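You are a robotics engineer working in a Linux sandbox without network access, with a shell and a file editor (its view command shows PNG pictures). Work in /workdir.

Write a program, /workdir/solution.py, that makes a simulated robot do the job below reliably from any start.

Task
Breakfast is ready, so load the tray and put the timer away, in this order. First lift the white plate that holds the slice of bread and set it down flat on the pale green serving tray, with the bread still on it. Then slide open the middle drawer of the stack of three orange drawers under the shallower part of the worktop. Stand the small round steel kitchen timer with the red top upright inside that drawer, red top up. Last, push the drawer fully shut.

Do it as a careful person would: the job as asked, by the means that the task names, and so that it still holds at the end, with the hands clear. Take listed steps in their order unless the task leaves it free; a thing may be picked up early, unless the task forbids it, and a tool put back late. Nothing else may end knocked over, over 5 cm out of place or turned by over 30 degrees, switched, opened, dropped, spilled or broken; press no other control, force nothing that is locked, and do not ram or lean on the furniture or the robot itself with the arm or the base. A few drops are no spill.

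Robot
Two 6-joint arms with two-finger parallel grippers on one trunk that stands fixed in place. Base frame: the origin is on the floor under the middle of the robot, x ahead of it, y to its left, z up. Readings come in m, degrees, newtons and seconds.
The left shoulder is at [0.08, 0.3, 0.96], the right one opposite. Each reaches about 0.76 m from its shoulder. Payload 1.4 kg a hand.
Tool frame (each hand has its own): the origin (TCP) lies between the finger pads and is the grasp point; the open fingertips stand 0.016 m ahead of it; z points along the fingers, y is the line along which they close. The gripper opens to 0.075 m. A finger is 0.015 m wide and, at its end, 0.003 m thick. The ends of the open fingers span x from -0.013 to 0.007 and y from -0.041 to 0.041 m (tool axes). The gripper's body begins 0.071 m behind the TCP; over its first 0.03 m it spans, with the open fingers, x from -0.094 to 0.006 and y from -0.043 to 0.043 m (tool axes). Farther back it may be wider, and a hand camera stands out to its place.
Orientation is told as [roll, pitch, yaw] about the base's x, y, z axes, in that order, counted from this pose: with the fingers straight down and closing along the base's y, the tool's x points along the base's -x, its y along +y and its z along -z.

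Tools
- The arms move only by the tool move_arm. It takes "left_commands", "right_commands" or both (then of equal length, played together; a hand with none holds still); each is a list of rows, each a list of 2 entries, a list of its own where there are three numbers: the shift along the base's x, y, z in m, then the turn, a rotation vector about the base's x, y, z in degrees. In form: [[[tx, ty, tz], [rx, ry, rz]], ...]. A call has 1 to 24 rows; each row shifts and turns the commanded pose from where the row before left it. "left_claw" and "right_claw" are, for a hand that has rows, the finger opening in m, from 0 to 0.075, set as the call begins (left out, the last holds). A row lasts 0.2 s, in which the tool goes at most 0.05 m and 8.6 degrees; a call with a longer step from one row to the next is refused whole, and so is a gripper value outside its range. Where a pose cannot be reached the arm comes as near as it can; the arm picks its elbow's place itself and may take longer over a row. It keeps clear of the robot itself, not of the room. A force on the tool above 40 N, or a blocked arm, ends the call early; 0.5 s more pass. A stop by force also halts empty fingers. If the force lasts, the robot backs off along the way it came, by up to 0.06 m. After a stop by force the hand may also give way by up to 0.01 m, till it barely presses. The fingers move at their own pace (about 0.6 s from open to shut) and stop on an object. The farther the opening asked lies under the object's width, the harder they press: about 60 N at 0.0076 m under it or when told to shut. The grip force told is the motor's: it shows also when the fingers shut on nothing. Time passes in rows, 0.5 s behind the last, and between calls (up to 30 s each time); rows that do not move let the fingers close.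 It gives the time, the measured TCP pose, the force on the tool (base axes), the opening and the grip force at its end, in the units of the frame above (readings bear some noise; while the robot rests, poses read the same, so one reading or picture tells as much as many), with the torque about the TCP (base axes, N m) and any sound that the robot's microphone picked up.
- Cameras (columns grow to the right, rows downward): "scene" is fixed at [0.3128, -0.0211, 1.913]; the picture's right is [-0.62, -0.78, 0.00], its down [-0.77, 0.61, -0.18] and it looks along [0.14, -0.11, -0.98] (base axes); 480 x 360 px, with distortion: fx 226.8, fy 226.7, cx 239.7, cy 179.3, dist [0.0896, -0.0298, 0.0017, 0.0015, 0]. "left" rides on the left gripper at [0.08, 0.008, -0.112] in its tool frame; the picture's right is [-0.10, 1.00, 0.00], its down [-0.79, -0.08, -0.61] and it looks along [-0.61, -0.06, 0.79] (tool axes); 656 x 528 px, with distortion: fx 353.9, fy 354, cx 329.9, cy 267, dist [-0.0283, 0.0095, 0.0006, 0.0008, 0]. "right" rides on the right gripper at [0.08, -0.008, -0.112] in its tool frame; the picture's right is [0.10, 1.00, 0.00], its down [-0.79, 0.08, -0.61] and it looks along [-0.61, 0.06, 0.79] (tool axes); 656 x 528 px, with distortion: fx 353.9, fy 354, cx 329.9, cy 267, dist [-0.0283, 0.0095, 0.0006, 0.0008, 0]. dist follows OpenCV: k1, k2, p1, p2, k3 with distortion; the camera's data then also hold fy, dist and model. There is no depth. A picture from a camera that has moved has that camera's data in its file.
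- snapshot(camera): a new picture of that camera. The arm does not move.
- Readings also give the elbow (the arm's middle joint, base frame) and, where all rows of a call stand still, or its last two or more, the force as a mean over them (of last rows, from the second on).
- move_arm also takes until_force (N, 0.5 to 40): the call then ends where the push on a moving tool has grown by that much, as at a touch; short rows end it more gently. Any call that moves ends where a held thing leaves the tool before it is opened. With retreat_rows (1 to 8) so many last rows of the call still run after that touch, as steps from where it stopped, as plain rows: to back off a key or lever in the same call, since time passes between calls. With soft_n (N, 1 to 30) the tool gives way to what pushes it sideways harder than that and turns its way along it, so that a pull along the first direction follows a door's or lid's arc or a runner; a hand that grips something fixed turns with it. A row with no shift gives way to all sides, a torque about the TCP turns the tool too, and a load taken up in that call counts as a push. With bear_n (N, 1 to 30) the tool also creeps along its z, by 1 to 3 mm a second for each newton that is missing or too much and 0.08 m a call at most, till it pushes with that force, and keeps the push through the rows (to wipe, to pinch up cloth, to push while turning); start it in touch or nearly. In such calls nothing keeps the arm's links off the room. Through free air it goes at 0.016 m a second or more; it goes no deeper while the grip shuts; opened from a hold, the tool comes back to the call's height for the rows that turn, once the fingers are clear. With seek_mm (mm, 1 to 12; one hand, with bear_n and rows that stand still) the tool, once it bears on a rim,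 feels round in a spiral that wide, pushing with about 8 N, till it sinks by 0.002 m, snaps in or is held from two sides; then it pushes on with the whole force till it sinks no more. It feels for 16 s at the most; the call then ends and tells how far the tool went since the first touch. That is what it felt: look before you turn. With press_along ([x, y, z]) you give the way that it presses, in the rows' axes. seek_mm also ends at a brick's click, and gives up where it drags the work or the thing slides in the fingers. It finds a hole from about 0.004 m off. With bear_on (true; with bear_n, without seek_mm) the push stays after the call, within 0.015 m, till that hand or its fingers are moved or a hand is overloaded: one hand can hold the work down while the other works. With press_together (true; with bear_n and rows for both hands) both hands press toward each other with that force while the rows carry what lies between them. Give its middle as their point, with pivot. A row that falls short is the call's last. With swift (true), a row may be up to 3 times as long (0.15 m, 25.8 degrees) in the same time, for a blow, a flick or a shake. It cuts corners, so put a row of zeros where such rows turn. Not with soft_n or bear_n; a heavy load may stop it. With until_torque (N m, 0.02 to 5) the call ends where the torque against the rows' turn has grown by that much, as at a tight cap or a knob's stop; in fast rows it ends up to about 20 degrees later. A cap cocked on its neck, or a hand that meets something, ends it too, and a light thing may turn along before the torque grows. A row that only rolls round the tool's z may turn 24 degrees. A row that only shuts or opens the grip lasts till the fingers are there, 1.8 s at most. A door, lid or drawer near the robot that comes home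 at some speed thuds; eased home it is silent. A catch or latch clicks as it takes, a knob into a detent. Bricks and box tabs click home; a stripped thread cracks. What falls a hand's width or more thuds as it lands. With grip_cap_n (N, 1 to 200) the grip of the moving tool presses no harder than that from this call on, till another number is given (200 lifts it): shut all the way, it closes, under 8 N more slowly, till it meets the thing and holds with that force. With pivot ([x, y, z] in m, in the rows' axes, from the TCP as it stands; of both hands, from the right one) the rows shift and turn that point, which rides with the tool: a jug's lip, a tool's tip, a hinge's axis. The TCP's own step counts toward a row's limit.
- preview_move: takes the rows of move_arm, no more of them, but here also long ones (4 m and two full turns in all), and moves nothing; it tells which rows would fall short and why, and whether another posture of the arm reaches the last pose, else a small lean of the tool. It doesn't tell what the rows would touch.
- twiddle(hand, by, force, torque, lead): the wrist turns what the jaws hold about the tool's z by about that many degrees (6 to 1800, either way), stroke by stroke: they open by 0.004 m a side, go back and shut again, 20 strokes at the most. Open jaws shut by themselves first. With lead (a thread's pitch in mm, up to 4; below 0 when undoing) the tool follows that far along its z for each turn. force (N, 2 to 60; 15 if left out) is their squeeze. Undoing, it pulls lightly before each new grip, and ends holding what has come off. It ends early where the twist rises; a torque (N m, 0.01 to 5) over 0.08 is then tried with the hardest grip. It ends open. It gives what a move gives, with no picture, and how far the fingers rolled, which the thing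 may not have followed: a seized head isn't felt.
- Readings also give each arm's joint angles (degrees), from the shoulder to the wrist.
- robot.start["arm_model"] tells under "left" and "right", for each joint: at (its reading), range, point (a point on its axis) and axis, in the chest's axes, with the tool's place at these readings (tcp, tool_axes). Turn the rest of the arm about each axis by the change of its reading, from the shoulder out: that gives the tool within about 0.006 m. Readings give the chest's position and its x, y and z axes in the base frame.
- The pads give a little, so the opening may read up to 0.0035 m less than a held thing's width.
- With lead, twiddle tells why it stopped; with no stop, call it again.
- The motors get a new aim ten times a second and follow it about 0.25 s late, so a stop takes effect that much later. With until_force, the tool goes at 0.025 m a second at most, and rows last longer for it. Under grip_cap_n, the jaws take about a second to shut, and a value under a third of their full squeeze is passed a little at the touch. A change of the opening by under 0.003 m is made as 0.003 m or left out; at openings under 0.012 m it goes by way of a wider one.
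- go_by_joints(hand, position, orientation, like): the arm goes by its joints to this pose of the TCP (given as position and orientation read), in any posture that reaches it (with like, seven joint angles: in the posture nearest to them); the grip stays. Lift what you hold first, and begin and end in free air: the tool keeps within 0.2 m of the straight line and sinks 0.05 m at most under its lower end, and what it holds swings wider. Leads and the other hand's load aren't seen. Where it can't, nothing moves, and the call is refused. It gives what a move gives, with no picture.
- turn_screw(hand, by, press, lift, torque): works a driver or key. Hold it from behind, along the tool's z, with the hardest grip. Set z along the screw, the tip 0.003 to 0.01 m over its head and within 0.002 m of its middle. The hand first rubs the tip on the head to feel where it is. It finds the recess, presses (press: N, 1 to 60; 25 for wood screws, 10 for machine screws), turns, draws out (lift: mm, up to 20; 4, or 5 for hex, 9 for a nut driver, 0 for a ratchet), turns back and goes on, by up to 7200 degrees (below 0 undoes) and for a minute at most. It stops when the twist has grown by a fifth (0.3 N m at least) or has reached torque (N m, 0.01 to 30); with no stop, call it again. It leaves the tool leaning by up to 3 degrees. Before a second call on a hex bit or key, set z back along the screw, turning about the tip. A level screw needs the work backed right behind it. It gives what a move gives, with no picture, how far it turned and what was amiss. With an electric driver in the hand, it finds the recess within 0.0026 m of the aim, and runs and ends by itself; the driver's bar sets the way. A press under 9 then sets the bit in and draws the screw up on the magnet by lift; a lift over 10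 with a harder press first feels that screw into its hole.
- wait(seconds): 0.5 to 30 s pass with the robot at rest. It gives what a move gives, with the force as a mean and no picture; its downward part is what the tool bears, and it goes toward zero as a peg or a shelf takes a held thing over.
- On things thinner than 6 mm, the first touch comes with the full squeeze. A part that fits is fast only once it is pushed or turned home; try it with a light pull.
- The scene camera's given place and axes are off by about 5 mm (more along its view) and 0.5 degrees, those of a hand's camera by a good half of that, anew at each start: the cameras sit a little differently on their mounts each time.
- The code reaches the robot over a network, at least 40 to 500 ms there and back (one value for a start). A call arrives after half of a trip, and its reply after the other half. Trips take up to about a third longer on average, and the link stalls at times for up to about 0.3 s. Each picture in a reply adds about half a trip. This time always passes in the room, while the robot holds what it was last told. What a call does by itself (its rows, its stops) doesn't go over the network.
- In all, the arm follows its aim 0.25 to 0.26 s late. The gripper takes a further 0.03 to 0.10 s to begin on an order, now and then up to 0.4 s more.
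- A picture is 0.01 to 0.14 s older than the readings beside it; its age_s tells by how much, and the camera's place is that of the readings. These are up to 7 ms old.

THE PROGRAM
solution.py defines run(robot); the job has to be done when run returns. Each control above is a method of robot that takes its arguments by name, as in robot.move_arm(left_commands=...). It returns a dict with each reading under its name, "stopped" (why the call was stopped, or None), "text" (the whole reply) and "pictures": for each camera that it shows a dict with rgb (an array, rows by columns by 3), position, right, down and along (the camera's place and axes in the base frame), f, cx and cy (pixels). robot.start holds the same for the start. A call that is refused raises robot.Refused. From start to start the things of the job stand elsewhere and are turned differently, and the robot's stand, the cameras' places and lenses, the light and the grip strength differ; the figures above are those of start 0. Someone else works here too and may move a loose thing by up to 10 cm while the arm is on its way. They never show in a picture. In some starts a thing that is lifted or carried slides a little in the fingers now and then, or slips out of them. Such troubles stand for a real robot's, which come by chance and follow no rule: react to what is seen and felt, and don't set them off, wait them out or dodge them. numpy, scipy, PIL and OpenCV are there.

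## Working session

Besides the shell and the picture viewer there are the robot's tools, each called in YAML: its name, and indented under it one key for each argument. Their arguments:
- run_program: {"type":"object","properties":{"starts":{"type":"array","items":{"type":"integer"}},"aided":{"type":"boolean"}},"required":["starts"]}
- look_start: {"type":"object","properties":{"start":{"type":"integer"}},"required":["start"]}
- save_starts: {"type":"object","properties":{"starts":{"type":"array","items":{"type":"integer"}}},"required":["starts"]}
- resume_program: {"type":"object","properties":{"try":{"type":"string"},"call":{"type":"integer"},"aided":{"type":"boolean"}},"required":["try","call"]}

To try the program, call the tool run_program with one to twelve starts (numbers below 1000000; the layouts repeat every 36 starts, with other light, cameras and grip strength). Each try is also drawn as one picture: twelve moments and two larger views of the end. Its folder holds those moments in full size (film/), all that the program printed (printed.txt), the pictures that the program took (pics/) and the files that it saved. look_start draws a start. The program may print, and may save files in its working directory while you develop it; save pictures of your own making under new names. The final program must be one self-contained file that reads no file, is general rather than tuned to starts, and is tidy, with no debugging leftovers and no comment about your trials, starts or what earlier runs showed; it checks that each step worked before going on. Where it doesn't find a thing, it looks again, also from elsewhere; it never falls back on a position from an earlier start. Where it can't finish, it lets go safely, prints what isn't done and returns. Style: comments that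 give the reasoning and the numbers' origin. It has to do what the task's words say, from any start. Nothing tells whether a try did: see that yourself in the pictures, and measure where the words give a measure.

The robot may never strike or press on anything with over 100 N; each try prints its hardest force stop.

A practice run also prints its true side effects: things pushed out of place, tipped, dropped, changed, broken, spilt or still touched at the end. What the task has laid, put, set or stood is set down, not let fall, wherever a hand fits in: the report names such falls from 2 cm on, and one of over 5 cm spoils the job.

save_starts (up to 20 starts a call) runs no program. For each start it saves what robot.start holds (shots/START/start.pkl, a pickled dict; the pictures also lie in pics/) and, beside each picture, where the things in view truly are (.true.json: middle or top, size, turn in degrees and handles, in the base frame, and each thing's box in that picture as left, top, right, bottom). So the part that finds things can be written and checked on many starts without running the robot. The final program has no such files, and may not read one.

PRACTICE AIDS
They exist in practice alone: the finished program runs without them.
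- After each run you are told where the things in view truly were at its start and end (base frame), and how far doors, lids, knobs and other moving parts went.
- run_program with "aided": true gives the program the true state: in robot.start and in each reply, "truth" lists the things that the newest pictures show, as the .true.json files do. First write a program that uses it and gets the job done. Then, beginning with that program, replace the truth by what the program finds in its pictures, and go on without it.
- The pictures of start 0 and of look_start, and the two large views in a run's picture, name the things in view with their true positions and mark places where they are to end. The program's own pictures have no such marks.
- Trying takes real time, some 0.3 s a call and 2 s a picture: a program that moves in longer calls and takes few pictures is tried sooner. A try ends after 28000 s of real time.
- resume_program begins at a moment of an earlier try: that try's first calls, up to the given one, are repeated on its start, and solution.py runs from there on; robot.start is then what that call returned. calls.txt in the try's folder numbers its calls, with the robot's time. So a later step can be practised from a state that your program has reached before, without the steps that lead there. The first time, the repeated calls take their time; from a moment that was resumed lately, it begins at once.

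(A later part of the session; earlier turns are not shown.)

```bash
cd /workdir; ls; ls dev; wc -l dev/p*.py; cat runs/023_start0/printed.txt | cut -c1-220 | head -150
```

```text
__pycache__
dev
pics
runs
shots
solution.py
start0
tab.py
an4.py
an5.py
base.py
build.sh
data.py
dbg.py
e1.py
e2.py
e3.py
e4.py
e5.py
e6.py
e7.py
lib.py
mont.py
p0_head.py
p1_arm.py
p2_see.py
p3_plan.py
p4_job.py
plot.py
reach.py
see.py
side.py
tall.sh
tsee.py
   35 dev/p0_head.py
  202 dev/p1_arm.py
  180 dev/p2_see.py
   44 dev/p3_plan.py
  452 dev/p4_job.py
   12 dev/plot.py
  925 total
[5] locate worktop [ 0.4915 -0.0564 -0.3099] 1.0 
[6] locate plate [ 0.6979 -0.2013] 0.86 
[7] locate tray [ 0.6891 -0.4901  5.3504] 0.82 
[8] locate timer [ 0.5419 -0.1026] 0.68 
[8] plate in tray [0.0357 0.2866] 
[8] plan plate ('right', 19.69012814906609, 90) 0.0285 
[8] travel right [  5.  -5. 120.  -2.  13. -96.] direct 
[14] rim [ 0.6966 -0.2214  0.9081] [ 0.0352 -0.0997  0.9944] 0.57 | [0.7, -0.21, 0.924] tilt 0
[14]    centre [ 0.6998 -0.2303  0.9107] 
[16] rim [ 0.7003 -0.2238  0.9054] [-0.0046 -0.0919  0.9958] 0.52 | [0.7, -0.21, 0.924] tilt 0
[16]    centre [ 0.7001 -0.2271  0.9001] 
[21] in [ 3.5647 -2.4271  9.8703] | [0.7, -0.21, 0.924] tilt 0
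[22] grip 0.0042 [ 0.6233 -0.259   0.9077] | [0.701, -0.216, 0.932] tilt 9
[25] lifted 0.0042 [ 0.6221 -0.2592  0.9272] [ 0.1964 -0.2225  0.3018  1.0972  0.3232  0.5648] | [0.696, -0.209, 0.95] tilt 9
[27] over 0.0042 [ 0.6358 -0.5183  0.9339] [ 0.6883 -0.4905  5.262 ] 0.76 | [0.718, -0.491, 0.957] tilt 10
[28] low 0.0042 [ 0.64   -0.5209  0.925 ] | [0.721, -0.495, 0.95] tilt 11
[29] down 0.0042 [ 0.6363 -0.5238  0.9133] | [0.721, -0.502, 0.939] tilt 10
[30] open 0.0143 [ 0.6374 -0.5227  0.9146] | [0.723, -0.5, 0.927] tilt 0
[32] travel right [-80. -25. 125.  45.   0.   0.] direct 
[35] locate plate [ 0.6994 -0.4984] 0.98 
[36] locate tray [ 0.6891 -0.4915  4.8649] 0.72 
[37] locate timer [ 0.5422 -0.1026] 0.68 
[37] plate in tray [ 0.0097 -0.0078] 
[37] plan drawer ('left', 0.24900000000000003, -90) 0.04 
[37] pull 0.37 0 
[37] travel left [-23.  77. 106. -63.  20.  79.] [ 32.  37. 122. -15.   1.  35.] 
[54] front [0.184  0.2481 0.6544] [-6.6, -1.4, 1.8] 
[70] slit [0.2049 0.2499 0.6823] 0.021 [-12.5, 1.5, 6.9] [0.0, -0.0]
[71] lever 62 [0.2043 0.2489 0.6808] [3.9, -2.1, -0.9] [0.0, -0.0]
[72] lever 54 [0.2018 0.2497 0.6794] [-6.6, 0.1, 3.4] [0.003, -0.0]
[73] lever 45 [0.1964 0.2499 0.6771] [-7.3, -0.4, 4.6] [0.0095, -0.0]
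[74] ease [0.1941 0.2467 0.6775] [2.2, -0.4, 5.1] [0.011, -0.0]
[75] first pull [0.1366 0.2515 0.6607] 0.6808 [1.1, -0.1, -2.5] [0.0229, -0.0]
[77] pulled [-0.1705  0.253   0.6602] [1.7, -0.4, -2.7] [0.0229, -0.0]
[79] squeeze 0.0116 0.1 0.3755 [0.0229, -0.0]
[81] travel left [ 80. -25. 125.  45.   0.   0.] direct 
[99] slit [0.2053 0.249  0.6823] 0.0213 [-16.5, 2.4, 9.4] [0.0143, -0.0]
[100] lever 62 [0.2014 0.2484 0.6742] [2.5, -1.3, 3.4] [0.0141, -0.0]
[101] lever 54 [0.2014 0.2489 0.6722] [0.1, -0.4, -1.3] [0.0141, -0.0]
[102] lever 45 [0.1994 0.2495 0.6696] [1.6, 0.3, -0.4] [0.0143, -0.0]
[103] ease [0.1957 0.2463 0.6706] [3.4, -0.4, 3.8] [0.0188, -0.0]
[104] first pull [0.1516 0.2461 0.6719] 0.6742 [5.0, 0.5, -2.5] [0.061, -0.0]
[106] pulled [-0.1274  0.2408  0.6694] [3.3, 0.8, 3.7] [0.3213, -0.0]
[108] squeeze 0.0226 60.3 0.3338 [0.3234, -0.0]
[110] travel left [ 80. -25. 125.  45.   0.   0.] direct 
[113] locate timer [ 0.5417 -0.1028] 0.69 
[113] plan timer (0.010500000000000002, 'left', 46, -39.90379161279939, 0.07, 0.299, 39.69012814906609) 
[113] travel left [-40.  36.  49.  49.  -0.   0.] direct 
[120] cap [ 0.5571 -0.1134  0.9548] | [0.545, -0.11, 0.931] tilt 0
[125] cap [ 0.5634 -0.1172  0.9591] | [0.545, -0.11, 0.931] tilt 0
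[130] cap None | [0.545, -0.11, 0.931] tilt 0
[132] travel left [ 80. -25. 125.  45.   0.   0.] direct 
[135] locate timer [ 0.542  -0.1031] 0.68 
[135] plan timer (0.010500000000000002, 'left', 46, -39.904825331123526, 0.07, 0.299, 39.69012814906609) 
[135] travel left [-40.  36.  49.  49.  -0.   0.] direct 
[141] cap [ 0.5576 -0.1122  0.9556] | [0.545, -0.11, 0.931] tilt 0
[146] cap [ 0.5618 -0.1204  0.9586] | [0.545, -0.11, 0.931] tilt 0
[149] cap None | [0.545, -0.11, 0.931] tilt 0
[151] travel left [ 80. -25. 125.  45.   0.   0.] direct 
[154] locate timer [ 0.5421 -0.103 ] 0.68 
[154] plan timer (0.010500000000000002, 'left', 46, -39.89017470687126, 0.07, 0.299, 39.69012814906609) 
[154] travel left [-40.  36.  49.  49.   0.   0.] direct 
[161] cap [ 0.5566 -0.1162  0.9548] | [0.545, -0.11, 0.931] tilt 0
[166] cap [ 0.5635 -0.119   0.9582] | [0.545, -0.11, 0.931] tilt 0
[171] cap None | [0.545, -0.11, 0.931] tilt 0
[173] travel left [ 80. -25. 125.  45.   0.   0.] direct 
[176] locate timer [ 0.5415 -0.1029] 0.69 
[176] plan timer (0.010500000000000002, 'left', 46, -39.91562755916772, 0.07, 0.299, 39.69012814906609) 
[176] travel left [-40.  36.  49.  49.   0.  -0.] direct 
[183] cap [ 0.5554 -0.1149  0.9554] | [0.545, -0.11, 0.931] tilt 0
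[188] cap [ 0.5639 -0.1173  0.96  ] | [0.545, -0.11, 0.931] tilt 0
[193] cap None | [0.545, -0.11, 0.931] tilt 0
[195] travel left [ 80. -25. 125.  45.   0.   0.] direct 
[198] locate timer [ 0.5417 -0.1028] 0.69 
[198] plan timer (0.010500000000000002, 'left', 46, -39.90583590701749, 0.07, 0.299, 39.69012814906609) 
[198] travel left [-40.  36.  49.  49.  -0.   0.] direct 
[205] cap [ 0.5555 -0.1164  0.9543] | [0.545, -0.11, 0.931] tilt 0
[210] cap [ 0.5608 -0.1184  0.9585] | [0.545, -0.11, 0.931] tilt 0
[213] cap [ 0.5557 -0.1105  0.9634] | [0.545, -0.11, 0.931] tilt 0
[214] round [0.9728 2.4379 0.6925] | [0.545, -0.11, 0.931] tilt 0
[215] grip 0.0602 [ 0.5576 -0.1096  0.9279] | [0.547, -0.11, 0.931] tilt 0
[219] carry True 0.0602 [ 0.5553 -0.1086  0.9728] [ 0.4339  1.4406 -0.5719  0.8731 -0.1833  0.0392] | [0.546, -0.108, 0.964] tilt 0
  [222] STOP stopped in row 6 (left hand): the arm was blocked; the commanded pose is now the measured one
[222] carry False 0.0602 [0.5889 0.2324 0.9313] [  0.1308 -64.1686 110.0924 -75.7031   1.01     5.435 ] | [0.581, 0.222, 0.93] tilt 13
[222] carry False 0.0602 [0.5889 0.2324 0.9313] [  0.1308 -64.1686 110.0924 -75.7031   1.01     5.435 ] | [0.581, 0.222, 0.93] tilt 13
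  [224] STOP stopped in row 6 (left hand): the arm was blocked; the commanded pose is now the measured one
[224] travel left [ 80. -25. 125.  45.   0.   0.] direct 
  [225] TXT left hand out of reach, approached as far as the arm can: row 1 (row 1: joint 4 at its end (1 is at the shoulder); short by 0.033 m and 7.0 degrees)
  [226] TXT left hand out of reach, approached as far as the arm can: row 1 (row 1: joint 4 at its end (1 is at the shoulder); short by 0.008 m and 2.0 degrees)
Traceback (most recent call last):
  File "solution.py", line 912, in run
    job.stow_timer()
    ~~~~~~~~~~~~~~^^
  File "solution.py", line 903, in stow_timer
    raise Unfinished('the timer did not get into the drawer')
<run_path>.Unfinished: the timer did not get into the drawer
----------------------------------------------------------------------------------------------------------------------------------------------------------------------------------------------------------------------------
```

```bash
cd /workdir; cat dev/p0_head.py dev/p1_arm.py
```

```text
"""Set the plate on the tray, open the middle drawer, stand the timer in it and shut it again.

The scene camera gives the places to about 1 cm. The hand cameras refine the plate and the timer
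relative to the fingers, and the drawer is found by touch.
"""
import itertools

import cv2
import numpy as np
from scipy.spatial.transform import Rotation

X, Y, UP = np.eye(3)

# The furniture, measured in the pictures and by touch. The kitchen frame lies on the floor under
# the outer corner of the worktop's step, with x into the cabinets and y to the left.
WORKTOP, SLAB = 0.914, 0.038            # height and thickness of the stone
STEP = 0.152                            # the shallower part's edge
FRONT, MIDDLE = 0.174, 0.249            # face and middle of the drawer stack
PANEL, PANEL_TOP = 0.021, 0.680         # the middle drawer's front: thickness and top edge
GAP = 0.022                             # the slit above it, its only handle
DRAWER_FLOOR = 0.452                    # with the towel that lies in it

# The things, measured in the pictures.
PLATE_RADIUS, PLATE_TOP = 0.1, 0.934
RIM_SLOPE, PLATE_WEIGHT = 21, 4.3       # degrees; N, from the arm's sag under it
TRAY_HALF, TRAY_TOP, TRAY_FLOOR = (0.2, 0.154), 0.933, 0.917
TIMER_RADIUS, TIMER_HEIGHT = 0.031, 0.064
CAP_RADIUS, CAP_HEIGHT = 0.0303, 0.058  # the red top: radius, and its middle above the foot
TIMER_WEIGHT = 1.0


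class Unfinished(Exception):
    """A step cannot be completed."""


# ---------------------------------------------------------------- the arms

# Link lengths and joint ranges as robot.start["arm_model"] gives them. The joints here are
# base yaw, shoulder, elbow, wrist pitch, wrist yaw and roll, in degrees.
UPPER_ARM, FOREARM, ELBOW_BEND, WRIST, HAND, TCP_OFFSET = 0.264, 0.2523, 13.75, 0.074, 0.1662, 0.0442
LOWEST = np.array([-140, -88, 14, -88, -88, -118])
HIGHEST = np.array([140, 118, 175, 88, 88, 118])
SIDE = {'left': 1, 'right': -1}
FINGERS_DOWN = np.diag([-1.0, 1.0, -1.0])
TIP = 0.016                                             # fingertips ahead of the TCP
# Measured from how far each joint rests from its command: after moves either way, and pressing.
FRICTION = np.array([0.3, 0.7, 0.5, 0.6, 0.4, 0.35])    # degrees
STIFFNESS = np.array([80, 80, 80, 10, 10, 10])          # N m / rad


def rotation(vector):
    return Rotation.from_rotvec(vector, degrees=True).as_matrix()


def turn(yaw):
    return rotation(yaw * UP)


def bearing(vector):
    return np.degrees(np.arctan2(vector[1], vector[0]))


def attitude(heading, tilt, spin):
    """Tool axes: fingers raised by tilt from straight down toward the heading, spun about themselves.
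    At spin 0 they close level with the camera below; at +90 the camera is on their right."""
    return turn(heading) @ rotation(-tilt * Y) @ turn(spin) @ FINGERS_DOWN


def shoulder(hand):
    return np.array([0.06, 0.3 * SIDE[hand], 0.96])


def forward(hand, q):
    """TCP, tool axes and the places of shoulder, elbow and both wrist joints."""
    yaw, upper, elbow, pitch, sway, roll = np.radians(q)
    out = np.array([np.cos(yaw), np.sin(yaw), 0])

    def along(angle):
        return np.sin(angle) * out + np.cos(angle) * UP

    slope = upper + elbow + pitch
    joints = np.cumsum([shoulder(hand) + 0.02 * out, UPPER_ARM * along(upper),
                        FOREARM * along(upper + elbow - np.radians(ELBOW_BEND)), WRIST * along(slope)], 0)
    z = np.cos(sway) * along(slope) + np.sin(sway) * np.cross(UP, out)
    x = along(slope + np.pi / 2)
    x = np.cos(roll) * x + np.sin(roll) * np.cross(z, x)
    return joints[-1] + HAND * z + TCP_OFFSET * x, np.column_stack([x, np.cross(z, x), z]), joints


def inverse(hand, position, axes):
    """Joints for a pose, elbow up. Out of reach gives an elbow below its range."""
    x, _, z = axes.T
    wrist = position - HAND * z - TCP_OFFSET * x - shoulder(hand)
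    yaw = np.arctan2(wrist[1], wrist[0])
    out = np.array([np.cos(yaw), np.sin(yaw), 0])
    slope = (np.arctan2(z @ out, z[2]) + np.pi / 4) % (2 * np.pi) - np.pi / 4
    r, h = wrist @ out - 0.02 - WRIST * np.sin(slope), wrist[2] - WRIST * np.cos(slope)
    bend = np.arccos(np.clip((r * r + h * h - UPPER_ARM ** 2 - FOREARM ** 2) / (2 * UPPER_ARM * FOREARM), -1, 1))
    upper = np.arctan2(r, h) - np.arctan2(FOREARM * np.sin(bend), UPPER_ARM + FOREARM * np.cos(bend))
    elbow = bend + np.radians(ELBOW_BEND)
    level = np.cos(slope) * out - np.sin(slope) * UP
    return np.degrees([yaw, upper, elbow, slope - upper - elbow, np.arcsin(np.clip(z @ np.cross(UP, out), -1, 1)),
                       np.arctan2(x @ np.cross(z, level), x @ level)])


def joint_margin(q):
    return min((q - LOWEST).min(), (HIGHEST - q).min())


def deflection(hand, q, force, point):
    """How far the commands must lead the joints to exert a force at a point of the tool frame."""
    def place(joints):
        position, axes, _ = forward(hand, joints)
        return position + axes @ point
    levers = np.array([place(q + 0.01 * d) - place(q) for d in np.eye(6)]) / np.radians(0.01)
    return np.degrees(levers @ force / STIFFNESS)


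class Arm:
    """One soft arm. Commands lead each joint by its friction and by the sag seen in the last free move."""

    def __init__(self, robot, hand):
        self.robot, self.hand = robot, hand
        self.read(robot.start)
        self.command = self.q
        self.sag = np.zeros(6)
        self.lead = np.zeros(6)         # the part of the command that exerts a wanted force

    def read(self, reply):
        self.position = np.array(reply[self.hand + '_position'])
        self.axes = Rotation.from_euler('xyz', reply[self.hand + '_orientation'], degrees=True).as_matrix() @ FINGERS_DOWN
        self.q = inverse(self.hand, self.position, self.axes)
        self.width = reply[self.hand + '_width']
        self.squeeze = reply[self.hand + '_grasp_force']
        self.stopped = reply.get('stopped')

    def point(self, offset):
        return self.position + self.axes @ offset

    def jump(self, q):
        """A move by joints: the only one that sets the command to a known pose."""
        position, axes, _ = forward(self.hand, q)
        angles = Rotation.from_matrix(axes @ FINGERS_DOWN).as_euler('xyz', degrees=True)
        self.read(self.robot.go_by_joints(hand=self.hand, position=position.tolist(), orientation=angles.tolist()))
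        self.command = self.q if self.stopped else q

    def line(self, position, axes, step):
        """Joints along the straight way to a pose, starting and ending gently."""
        swing = Rotation.from_matrix(axes @ self.axes.T).as_rotvec(degrees=True)
        length = max(np.linalg.norm(position - self.position), np.linalg.norm(swing) * 0.005)
        return [inverse(self.hand, self.position + t * (position - self.position), rotation(t * swing) @ self.axes)
                for t in ease(length / step)]

    def arc(self, q, step):
        """Joints along the straight way in joint space; a degree counts as 8 mm."""
        return [self.q + t * (q - self.q) for t in ease(np.abs(q - self.q).max() * 0.008 / step)]

    def follow(self, path, force=None, at=(0, 0, TIP), free=True, claw=None, **options):
        """Plays a path of joints, exerting a force at a tool point. False if the robot stopped it."""
        start, before = self.q, self.q
        grind = np.clip((self.command - self.q - self.sag - self.lead) / FRICTION, -1, 1)
        rest = self.command - self.q - FRICTION * grind - self.sag
        commands = []
        for i, q in enumerate(path):
            grind = np.clip(grind + (q - before) / 0.05, -1, 1)
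            self.lead = np.zeros(6) if force is None else deflection(self.hand, q, force, at)
            fade = max(0, 1 - (i + 1) / min(len(path), 4))
            aim = q + self.sag + FRICTION * grind + fade * rest + (1 - fade) * self.lead
            commands.append(np.clip(aim, LOWEST + 0.5, HIGHEST - 0.5))
            before = q
        if claw is not None:
            options[self.hand + '_claw'] = claw
        if not self.send(commands, options):
            return False
        if free:
            # A joint that moved to the end rests at the edge of its friction band; one that
            # did not follow lies inside the band, which therefore reaches at least that far.
            driven = (np.abs(grind) > 0.99) & ((np.abs(self.q - start) > 0.1) | ((path[-1] - self.q) * grind > 0))
            self.sag = np.where(driven, self.command - self.q - self.lead - FRICTION * grind, self.sag)
        return True

    def send(self, commands, options):
        poses = [forward(self.hand, self.command)[:2]]
        rows = []
        for q in commands:
            position, axes, _ = forward(self.hand, q)
            shift = position - poses[-1][0]
            swing = Rotation.from_matrix(axes @ poses[-1][1].T).as_rotvec(degrees=True)
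            # A row may be 0.05 m and 8.6 degrees long.
            parts = int(max(np.linalg.norm(shift) / 0.048, np.linalg.norm(swing) / 8.4)) + 1
            for _ in range(parts):
                rows.append([(shift / parts).tolist(), (swing / parts).tolist()])
                poses.append((poses[-1][0] + shift / parts, rotation(swing / parts) @ poses[-1][1]))
        for first in range(0, len(rows), 24):
            self.read(self.robot.move_arm(**{self.hand + '_commands': rows[first:first + 24]}, **options))
            if self.stopped:
                self.command, self.lead = self.q, np.zeros(6)
                return False
        self.command = commands[-1]
        return True

    def go(self, position, axes=None, step=0.03, **options):
        return self.follow(self.line(position, self.axes if axes is None else axes, step), **options)

    def settle(self, position, axes, within=0.002, step=0.03, **options):
        """A free move, corrected from the readings till the TCP rests at the pose."""
        for _ in range(4):
            if not self.go(position, axes, step, **options):
                return False
            if np.linalg.norm(position - self.position) < within:
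                break
        return True

    def feel(self, direction, reach, **options):
        """Advances in steps of 3 mm till the tool stops following, then eases off. True at a touch.
        The joints' friction swamps the force readings, but the position readings are steady."""
        start, axes = self.position, self.axes
        for travel in np.arange(0.003, reach, 0.003):
            before = self.position
            if not self.go(start + travel * direction, axes, free=False, **options):
                return True
            if travel - (self.position - start) @ direction > 0.004 and (self.position - before) @ direction < 0.0012:
                return True
        return False

    def grip(self, width, **options):
        """Moves the fingers with the arm's command unchanged."""
        self.send([self.command] * 3, {self.hand + '_claw': width, **options})


def ease(rows):
    """Shares of the way after each row, slow at both ends, none longer than 1 / rows."""
    n = int(rows) + 3
    speed = np.minimum(np.minimum(np.arange(1, n + 1), np.arange(n, 0, -1)), 3)
    return np.cumsum(speed) / speed.sum()
```

```bash
cd /workdir; cat dev/p2_see.py dev/p3_plan.py
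```

```text
# ---------------------------------------------------------------- seeing

def project(pic, points):
    """Pixel columns and rows of base-frame points (OpenCV lens model)."""
    c = (points - np.array(pic['position'])) @ np.array([pic['right'], pic['down'], pic['along']]).T
    x, y = c[..., 0] / c[..., 2], c[..., 1] / c[..., 2]
    k1, k2, p1, p2, k3 = pic.get('dist', np.zeros(5))
    r = x * x + y * y
    gain = 1 + r * (k1 + r * (k2 + r * k3))
    u = pic['f'] * (x * gain + 2 * p1 * x * y + p2 * (r + 2 * x * x)) + pic['cx']
    v = pic.get('fy', pic['f']) * (y * gain + p1 * (r + 2 * y * y) + 2 * p2 * x * y) + pic['cy']
    # Far outside the field of view the lens polynomial folds back into the picture.
    seen = (r < 2.2) & (c[..., 2] > 0)
    return np.where(seen, u, -9), np.where(seen, v, -9)


def sample(pic, layer, points):
    """A layer of the picture at base-frame points (rows x columns x 3); NaN out of view."""
    u, v = project(pic, points)
    return cv2.remap(layer, u.astype(np.float32), v.astype(np.float32), cv2.INTER_LINEAR,
                     borderValue=float('nan'))


def log_colours(pic):
    """Logarithms of red, green and blue: their differences do not depend on light or colour cast."""
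    return cv2.split(np.log(cv2.GaussianBlur(pic['rgb'].astype(np.float32), (0, 0), 0.8) + 12))


def placed(poses, points):
    """A shape's points at each of the poses (x, y, yaw)."""
    c, s = np.cos(np.radians(poses[:, 2:])), np.sin(np.radians(poses[:, 2:]))
    x, y, z = points.T
    return np.stack([poses[:, :1] + c * x - s * y, poses[:, 1:2] + s * x + c * y, z + 0 * c], -1)


def contrast(pic, layer, outer, inner, cap):
    """How much higher the layer is at the inner points than at the outer ones, as a share of cap.
    Capping each pair lets a long faint outline win over a short strong one, and an arm that hides
    a part costs only that part."""
    return np.nan_to_num(np.clip((sample(pic, layer, inner) - sample(pic, layer, outer)) / cap, -1, 1))


def fit(score, centre, span, step):
    """The pose with the highest score, and that score: a grid first, then ever closer trials round
    the best 25. The score is told how far from an outline to sample, which shrinks with them."""
    step = np.array(step, float)
    axes = [c + s * np.arange(-round(w / s), round(w / s) + 1) if s else [c] for c, w, s in zip(centre, span, step)]
    poses = np.stack(np.meshgrid(*axes), -1).reshape(-1, len(step))
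    random = np.random.default_rng(0)
    for scale in (1, 0.7, 0.5, 0.35, 0.25, 0.15, 0.1):
        reach = step[0] * max(scale, 0.35)
        scores = np.concatenate([score(part, reach) for part in np.array_split(poses, len(poses) // 4000 + 1)])
        best = poses[np.argsort(-scores)[:25]]
        trials = np.repeat(best, 40, 0)
        poses = np.vstack([best, trials + 0.4 * scale * step * random.normal(size=trials.shape)])
    return best[0], scores.max()


def strip(start, end, z, n):
    """n points along a level line, and the unit normal on its right."""
    a, b = np.array([*start, z]), np.array([*end, z])
    return np.linspace(a, b, n), np.tile(np.cross(b - a, UP) / np.linalg.norm(b - a), (n, 1))


def ring(radius, z, n=40):
    a = np.linspace(0, 2 * np.pi, n, endpoint=False)
    return np.column_stack([radius * np.cos(a), radius * np.sin(a), np.full(n, z)])


def find_worktop(pic):
    """Pose of the outer corner of the worktop's step. The stone is far bluer than the orange wood
    and the tan floor that show beyond its edge."""
    red, _, blue = log_colours(pic)
    blue[redness(pic) > 0.2] = np.nan      # the timer may stand at the edge

    def score(poses, reach):
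        # A camera beyond an edge sees the slab's side face too, so the outline is the lower edge.
        eye = turn(-poses[0, 2]) @ (pic['position'] - np.append(poses[0, :2], 0))
        lower = np.array([eye[0] < STEP, eye[1] > 0, eye[0] < 0]) & (reach < 0.012)
        z = WORKTOP - SLAB * lower
        edges = [strip((STEP, 0.45), (STEP, 0.01), z[0], 18), strip((STEP - 0.01, 0), (0.01, 0), z[1], 7),
                 strip((0, -0.01), (0, -0.55), z[2], 22)]
        line, out = (np.vstack(part) for part in zip(*edges))
        sides = placed(poses, line + reach * out), placed(poses, line - reach * out)
        return (contrast(pic, blue, *sides, 0.25) + contrast(pic, blue - red, *sides, 0.1)).mean(1) / 2

    return fit(score, (0.45, 0, 0), (0.25, 0.6, 60), (0.015, 0.015, 3))


def find_plate(pic, centre, span, top=PLATE_TOP):
    """The white disc is bluer than its shadow and what it stands on, and bluer than the bread."""
    red, _, blue = log_colours(pic)

    def score(poses, reach):
        rim = [placed(poses, ring(PLATE_RADIUS + side * max(reach, 0.005), top)) for side in (1, -1)]
        bread = [placed(poses, ring(radius, top)) for radius in (0.033, PLATE_RADIUS - 0.018)]
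        return (contrast(pic, blue, *rim, 0.2) + contrast(pic, blue - red, *rim, 0.1)
                + contrast(pic, blue - red, *bread, 0.15)).mean(1) / 3

    pose, quality = fit(score, (*centre[:2], 0), (span, span, 0), (0.01, 0.01, 0))
    return pose[:2], quality


def find_rim(pic, centre, span):
    """The plate's rim in a hand camera's slanting view: its centre and upward normal. The normal
    shows how the hand is truly turned. Near by the rim is lighter than the shadow under it, far
    off darker than the stone, and bluer all round."""
    red, _, blue = log_colours(pic)

    def score(poses, reach):
        def circle(radius):
            flat = ring(radius, 0, 48)
            return poses[:, None, :3] + flat + (poses[:, 3:] @ flat[:, :2].T)[..., None] * UP
        rim = circle(PLATE_RADIUS + reach), circle(PLATE_RADIUS - reach)
        return (contrast(pic, blue - red, *rim, 0.05) + np.abs(contrast(pic, blue, *rim, 0.08))).mean(1) / 2

    pose, quality = fit(score, (*centre, 0, 0), (span, span, span, 0.08, 0.08), (0.009, 0.009, 0.004, 0.04, 0.04))
    normal = np.append(-pose[3:], 1)
    return pose[:3], normal / np.linalg.norm(normal), quality


def find_tray(pic, stone, centre, span):
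    """The tray is less blue than the stone (by 0.11 in logs). Floor, wood and bread are so too, but
    redder than the stone; the green cloth by the sink is darker (by 0.2 to 0.4)."""
    layers = log_colours(pic)
    red, green, blue = (layer - np.nanmedian(sample(pic, layer, stone[None])) for layer in layers)
    pale_green = np.clip((green - blue) / 0.08, 0, 1) * (green - red > -0.015) * (green > -0.25)
    a, b = TRAY_HALF
    edges = [strip((a, 0.04 - b), (a, b - 0.04), TRAY_TOP, 8), strip((a - 0.04, b), (0.04 - a, b), TRAY_TOP, 12),
             strip((-a, b - 0.04), (-a, 0.04 - b), TRAY_TOP, 8), strip((0.04 - a, -b), (a - 0.04, -b), TRAY_TOP, 12)]
    line, out = (np.vstack(part) for part in zip(*edges))

    def score(poses, reach):
        return contrast(pic, pale_green, placed(poses, line + reach * out), placed(poses, line - reach * out), 1).mean(1)

    return fit(score, (*centre[:2], 0), (span, span, 90), (0.016, 0.016, 5))


def redness(pic):
    """High on the timer's top. Orange wood has as much red, but far more green than blue."""
    red, green, blue = log_colours(pic)
    return red - green - np.abs(green - blue)


def find_timer(pic, centre, span, foot):
    """The red disc of a timer that stands upright at the height foot."""
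    layer = redness(pic)

    def score(poses, _):
        sides = [placed(poses, ring(TIMER_RADIUS + d, foot + CAP_HEIGHT, 16)) for d in (0.01, -0.012)]
        return contrast(pic, layer, *sides, 1.5).mean(1)

    pose, quality = fit(score, (*centre[:2], 0), (span, span, 0), (0.008, 0.008, 0))
    return pose[:2], quality


def find_cap(pic, expected, span):
    """The middle of the timer's red top in a hand camera, or None if it is not within span of where
    it is expected. The two upright planes that graze it give its bearing and, as its radius is
    known, its distance."""
    eye = np.array(pic['position'])
    lens = np.array([[pic['f'], 0, pic['cx']], [0, pic.get('fy', pic['f']), pic['cy']], [0, 0, 1]])
    heading = bearing(expected - eye)
    count, labels, stats, _ = cv2.connectedComponentsWithStats((redness(pic) > 0.6).astype(np.uint8))
    for label in 1 + np.argsort(-stats[1:count, cv2.CC_STAT_AREA])[:3]:
        pixels = np.argwhere(labels == label)[:, ::-1].astype(float)
        if len(pixels) < 300:
            break
        flat = cv2.undistortPoints(pixels[:, None], lens, np.array(pic.get('dist', np.zeros(5))))[:, 0]
        rays = np.c_[flat, np.ones(len(flat))] @ np.array([pic['right'], pic['down'], pic['along']]) @ turn(heading)
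        angles = np.arctan2(rays[:, 1], rays[:, 0])
        left, right = np.percentile(angles, (99.9, 0.1))
        slope = np.mean(rays[:, 2] / np.hypot(rays[:, 0], rays[:, 1]))
        level = turn(heading + np.degrees(left + right) / 2) @ X
        cap = eye + CAP_RADIUS / np.sin((left - right) / 2) * (level + slope * UP)
        if np.linalg.norm(cap - expected) < span:
            return cap
    return None


# ---------------------------------------------------------------- keeping clear

# Balls (x, y, z, radius in the tool frame) round the gripper's body, the wrist motor and the camera.
HAND_BALLS = np.array([[x, y, -0.092, 0.028] for x in (-0.018, -0.07) for y in (-0.02, 0.02)]
                      + [[-0.044, 0, -0.13, 0.036], [0.08, 0, -0.122, 0.024], [0.03, 0, -0.125, 0.012]])


def box(origin, yaw, low, high):
    """A box between two corners given in a frame at origin, turned by yaw."""
    low, high = np.array(low), np.array(high)
    return np.append(origin[:2], 0) + turn(yaw) @ (low + high) / 2, turn(yaw), (high - low) / 2


# The robot's shoulder plate, its column and the camera's mast, as the scene camera shows them.
TRUNK = [box((0, 0), 0, (-0.06, -0.42, 0.86), (0.18, 0.42, 0.89)),
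         box((0, 0), 0, (-0.05, -0.07, 0), (0.12, 0.07, 0.86)),
         box((0, 0), 0, (-0.05, -0.03, 0.89), (0.01, 0.03, 2))]


def clearance(hand, q, boxes, width=0.075, tips=False):
    """Least distance from the arm to the boxes. Fingertips are left out where they are meant to touch."""
    position, axes, (top, elbow, pitch, sway) = forward(hand, q)
    fingers = [[-0.012, side * (width / 2 + 0.012), -0.052, 0.02] for side in (1, -1)]
    if tips:
        fingers += [[0, side * width / 2, 0, 0.02] for side in (1, 0, -1)]
    balls = np.vstack([HAND_BALLS, fingers])
    centres = np.vstack([position + balls[:, :3] @ axes.T, [sway, (top + 3 * elbow) / 4], np.linspace(elbow, pitch, 6)])
    radii = np.r_[balls[:, 3], 0.04, 0.04, 0.05, [0.04] * 5]
    return min((np.linalg.norm(np.maximum(np.abs((centres - middle) @ sides) - half, 0), axis=1) - radii).min()
               for middle, sides, half in boxes)


def room(hand, poses, boxes, width=0.075):
    """How much room the tightest of the poses has, in m; a degree left in a joint counts as 3 mm.
    More than 0.04 m is no better, and an arm nearly stretched is hard to steer."""
    least = 0.04
    for pose in poses:
        q = inverse(hand, *pose)
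        least = min(least, 0.003 * joint_margin(q), 0.003 * (q[2] - 22))
        if least > -0.02:
            least = min(least, clearance(hand, q, boxes, width))
    return least
```

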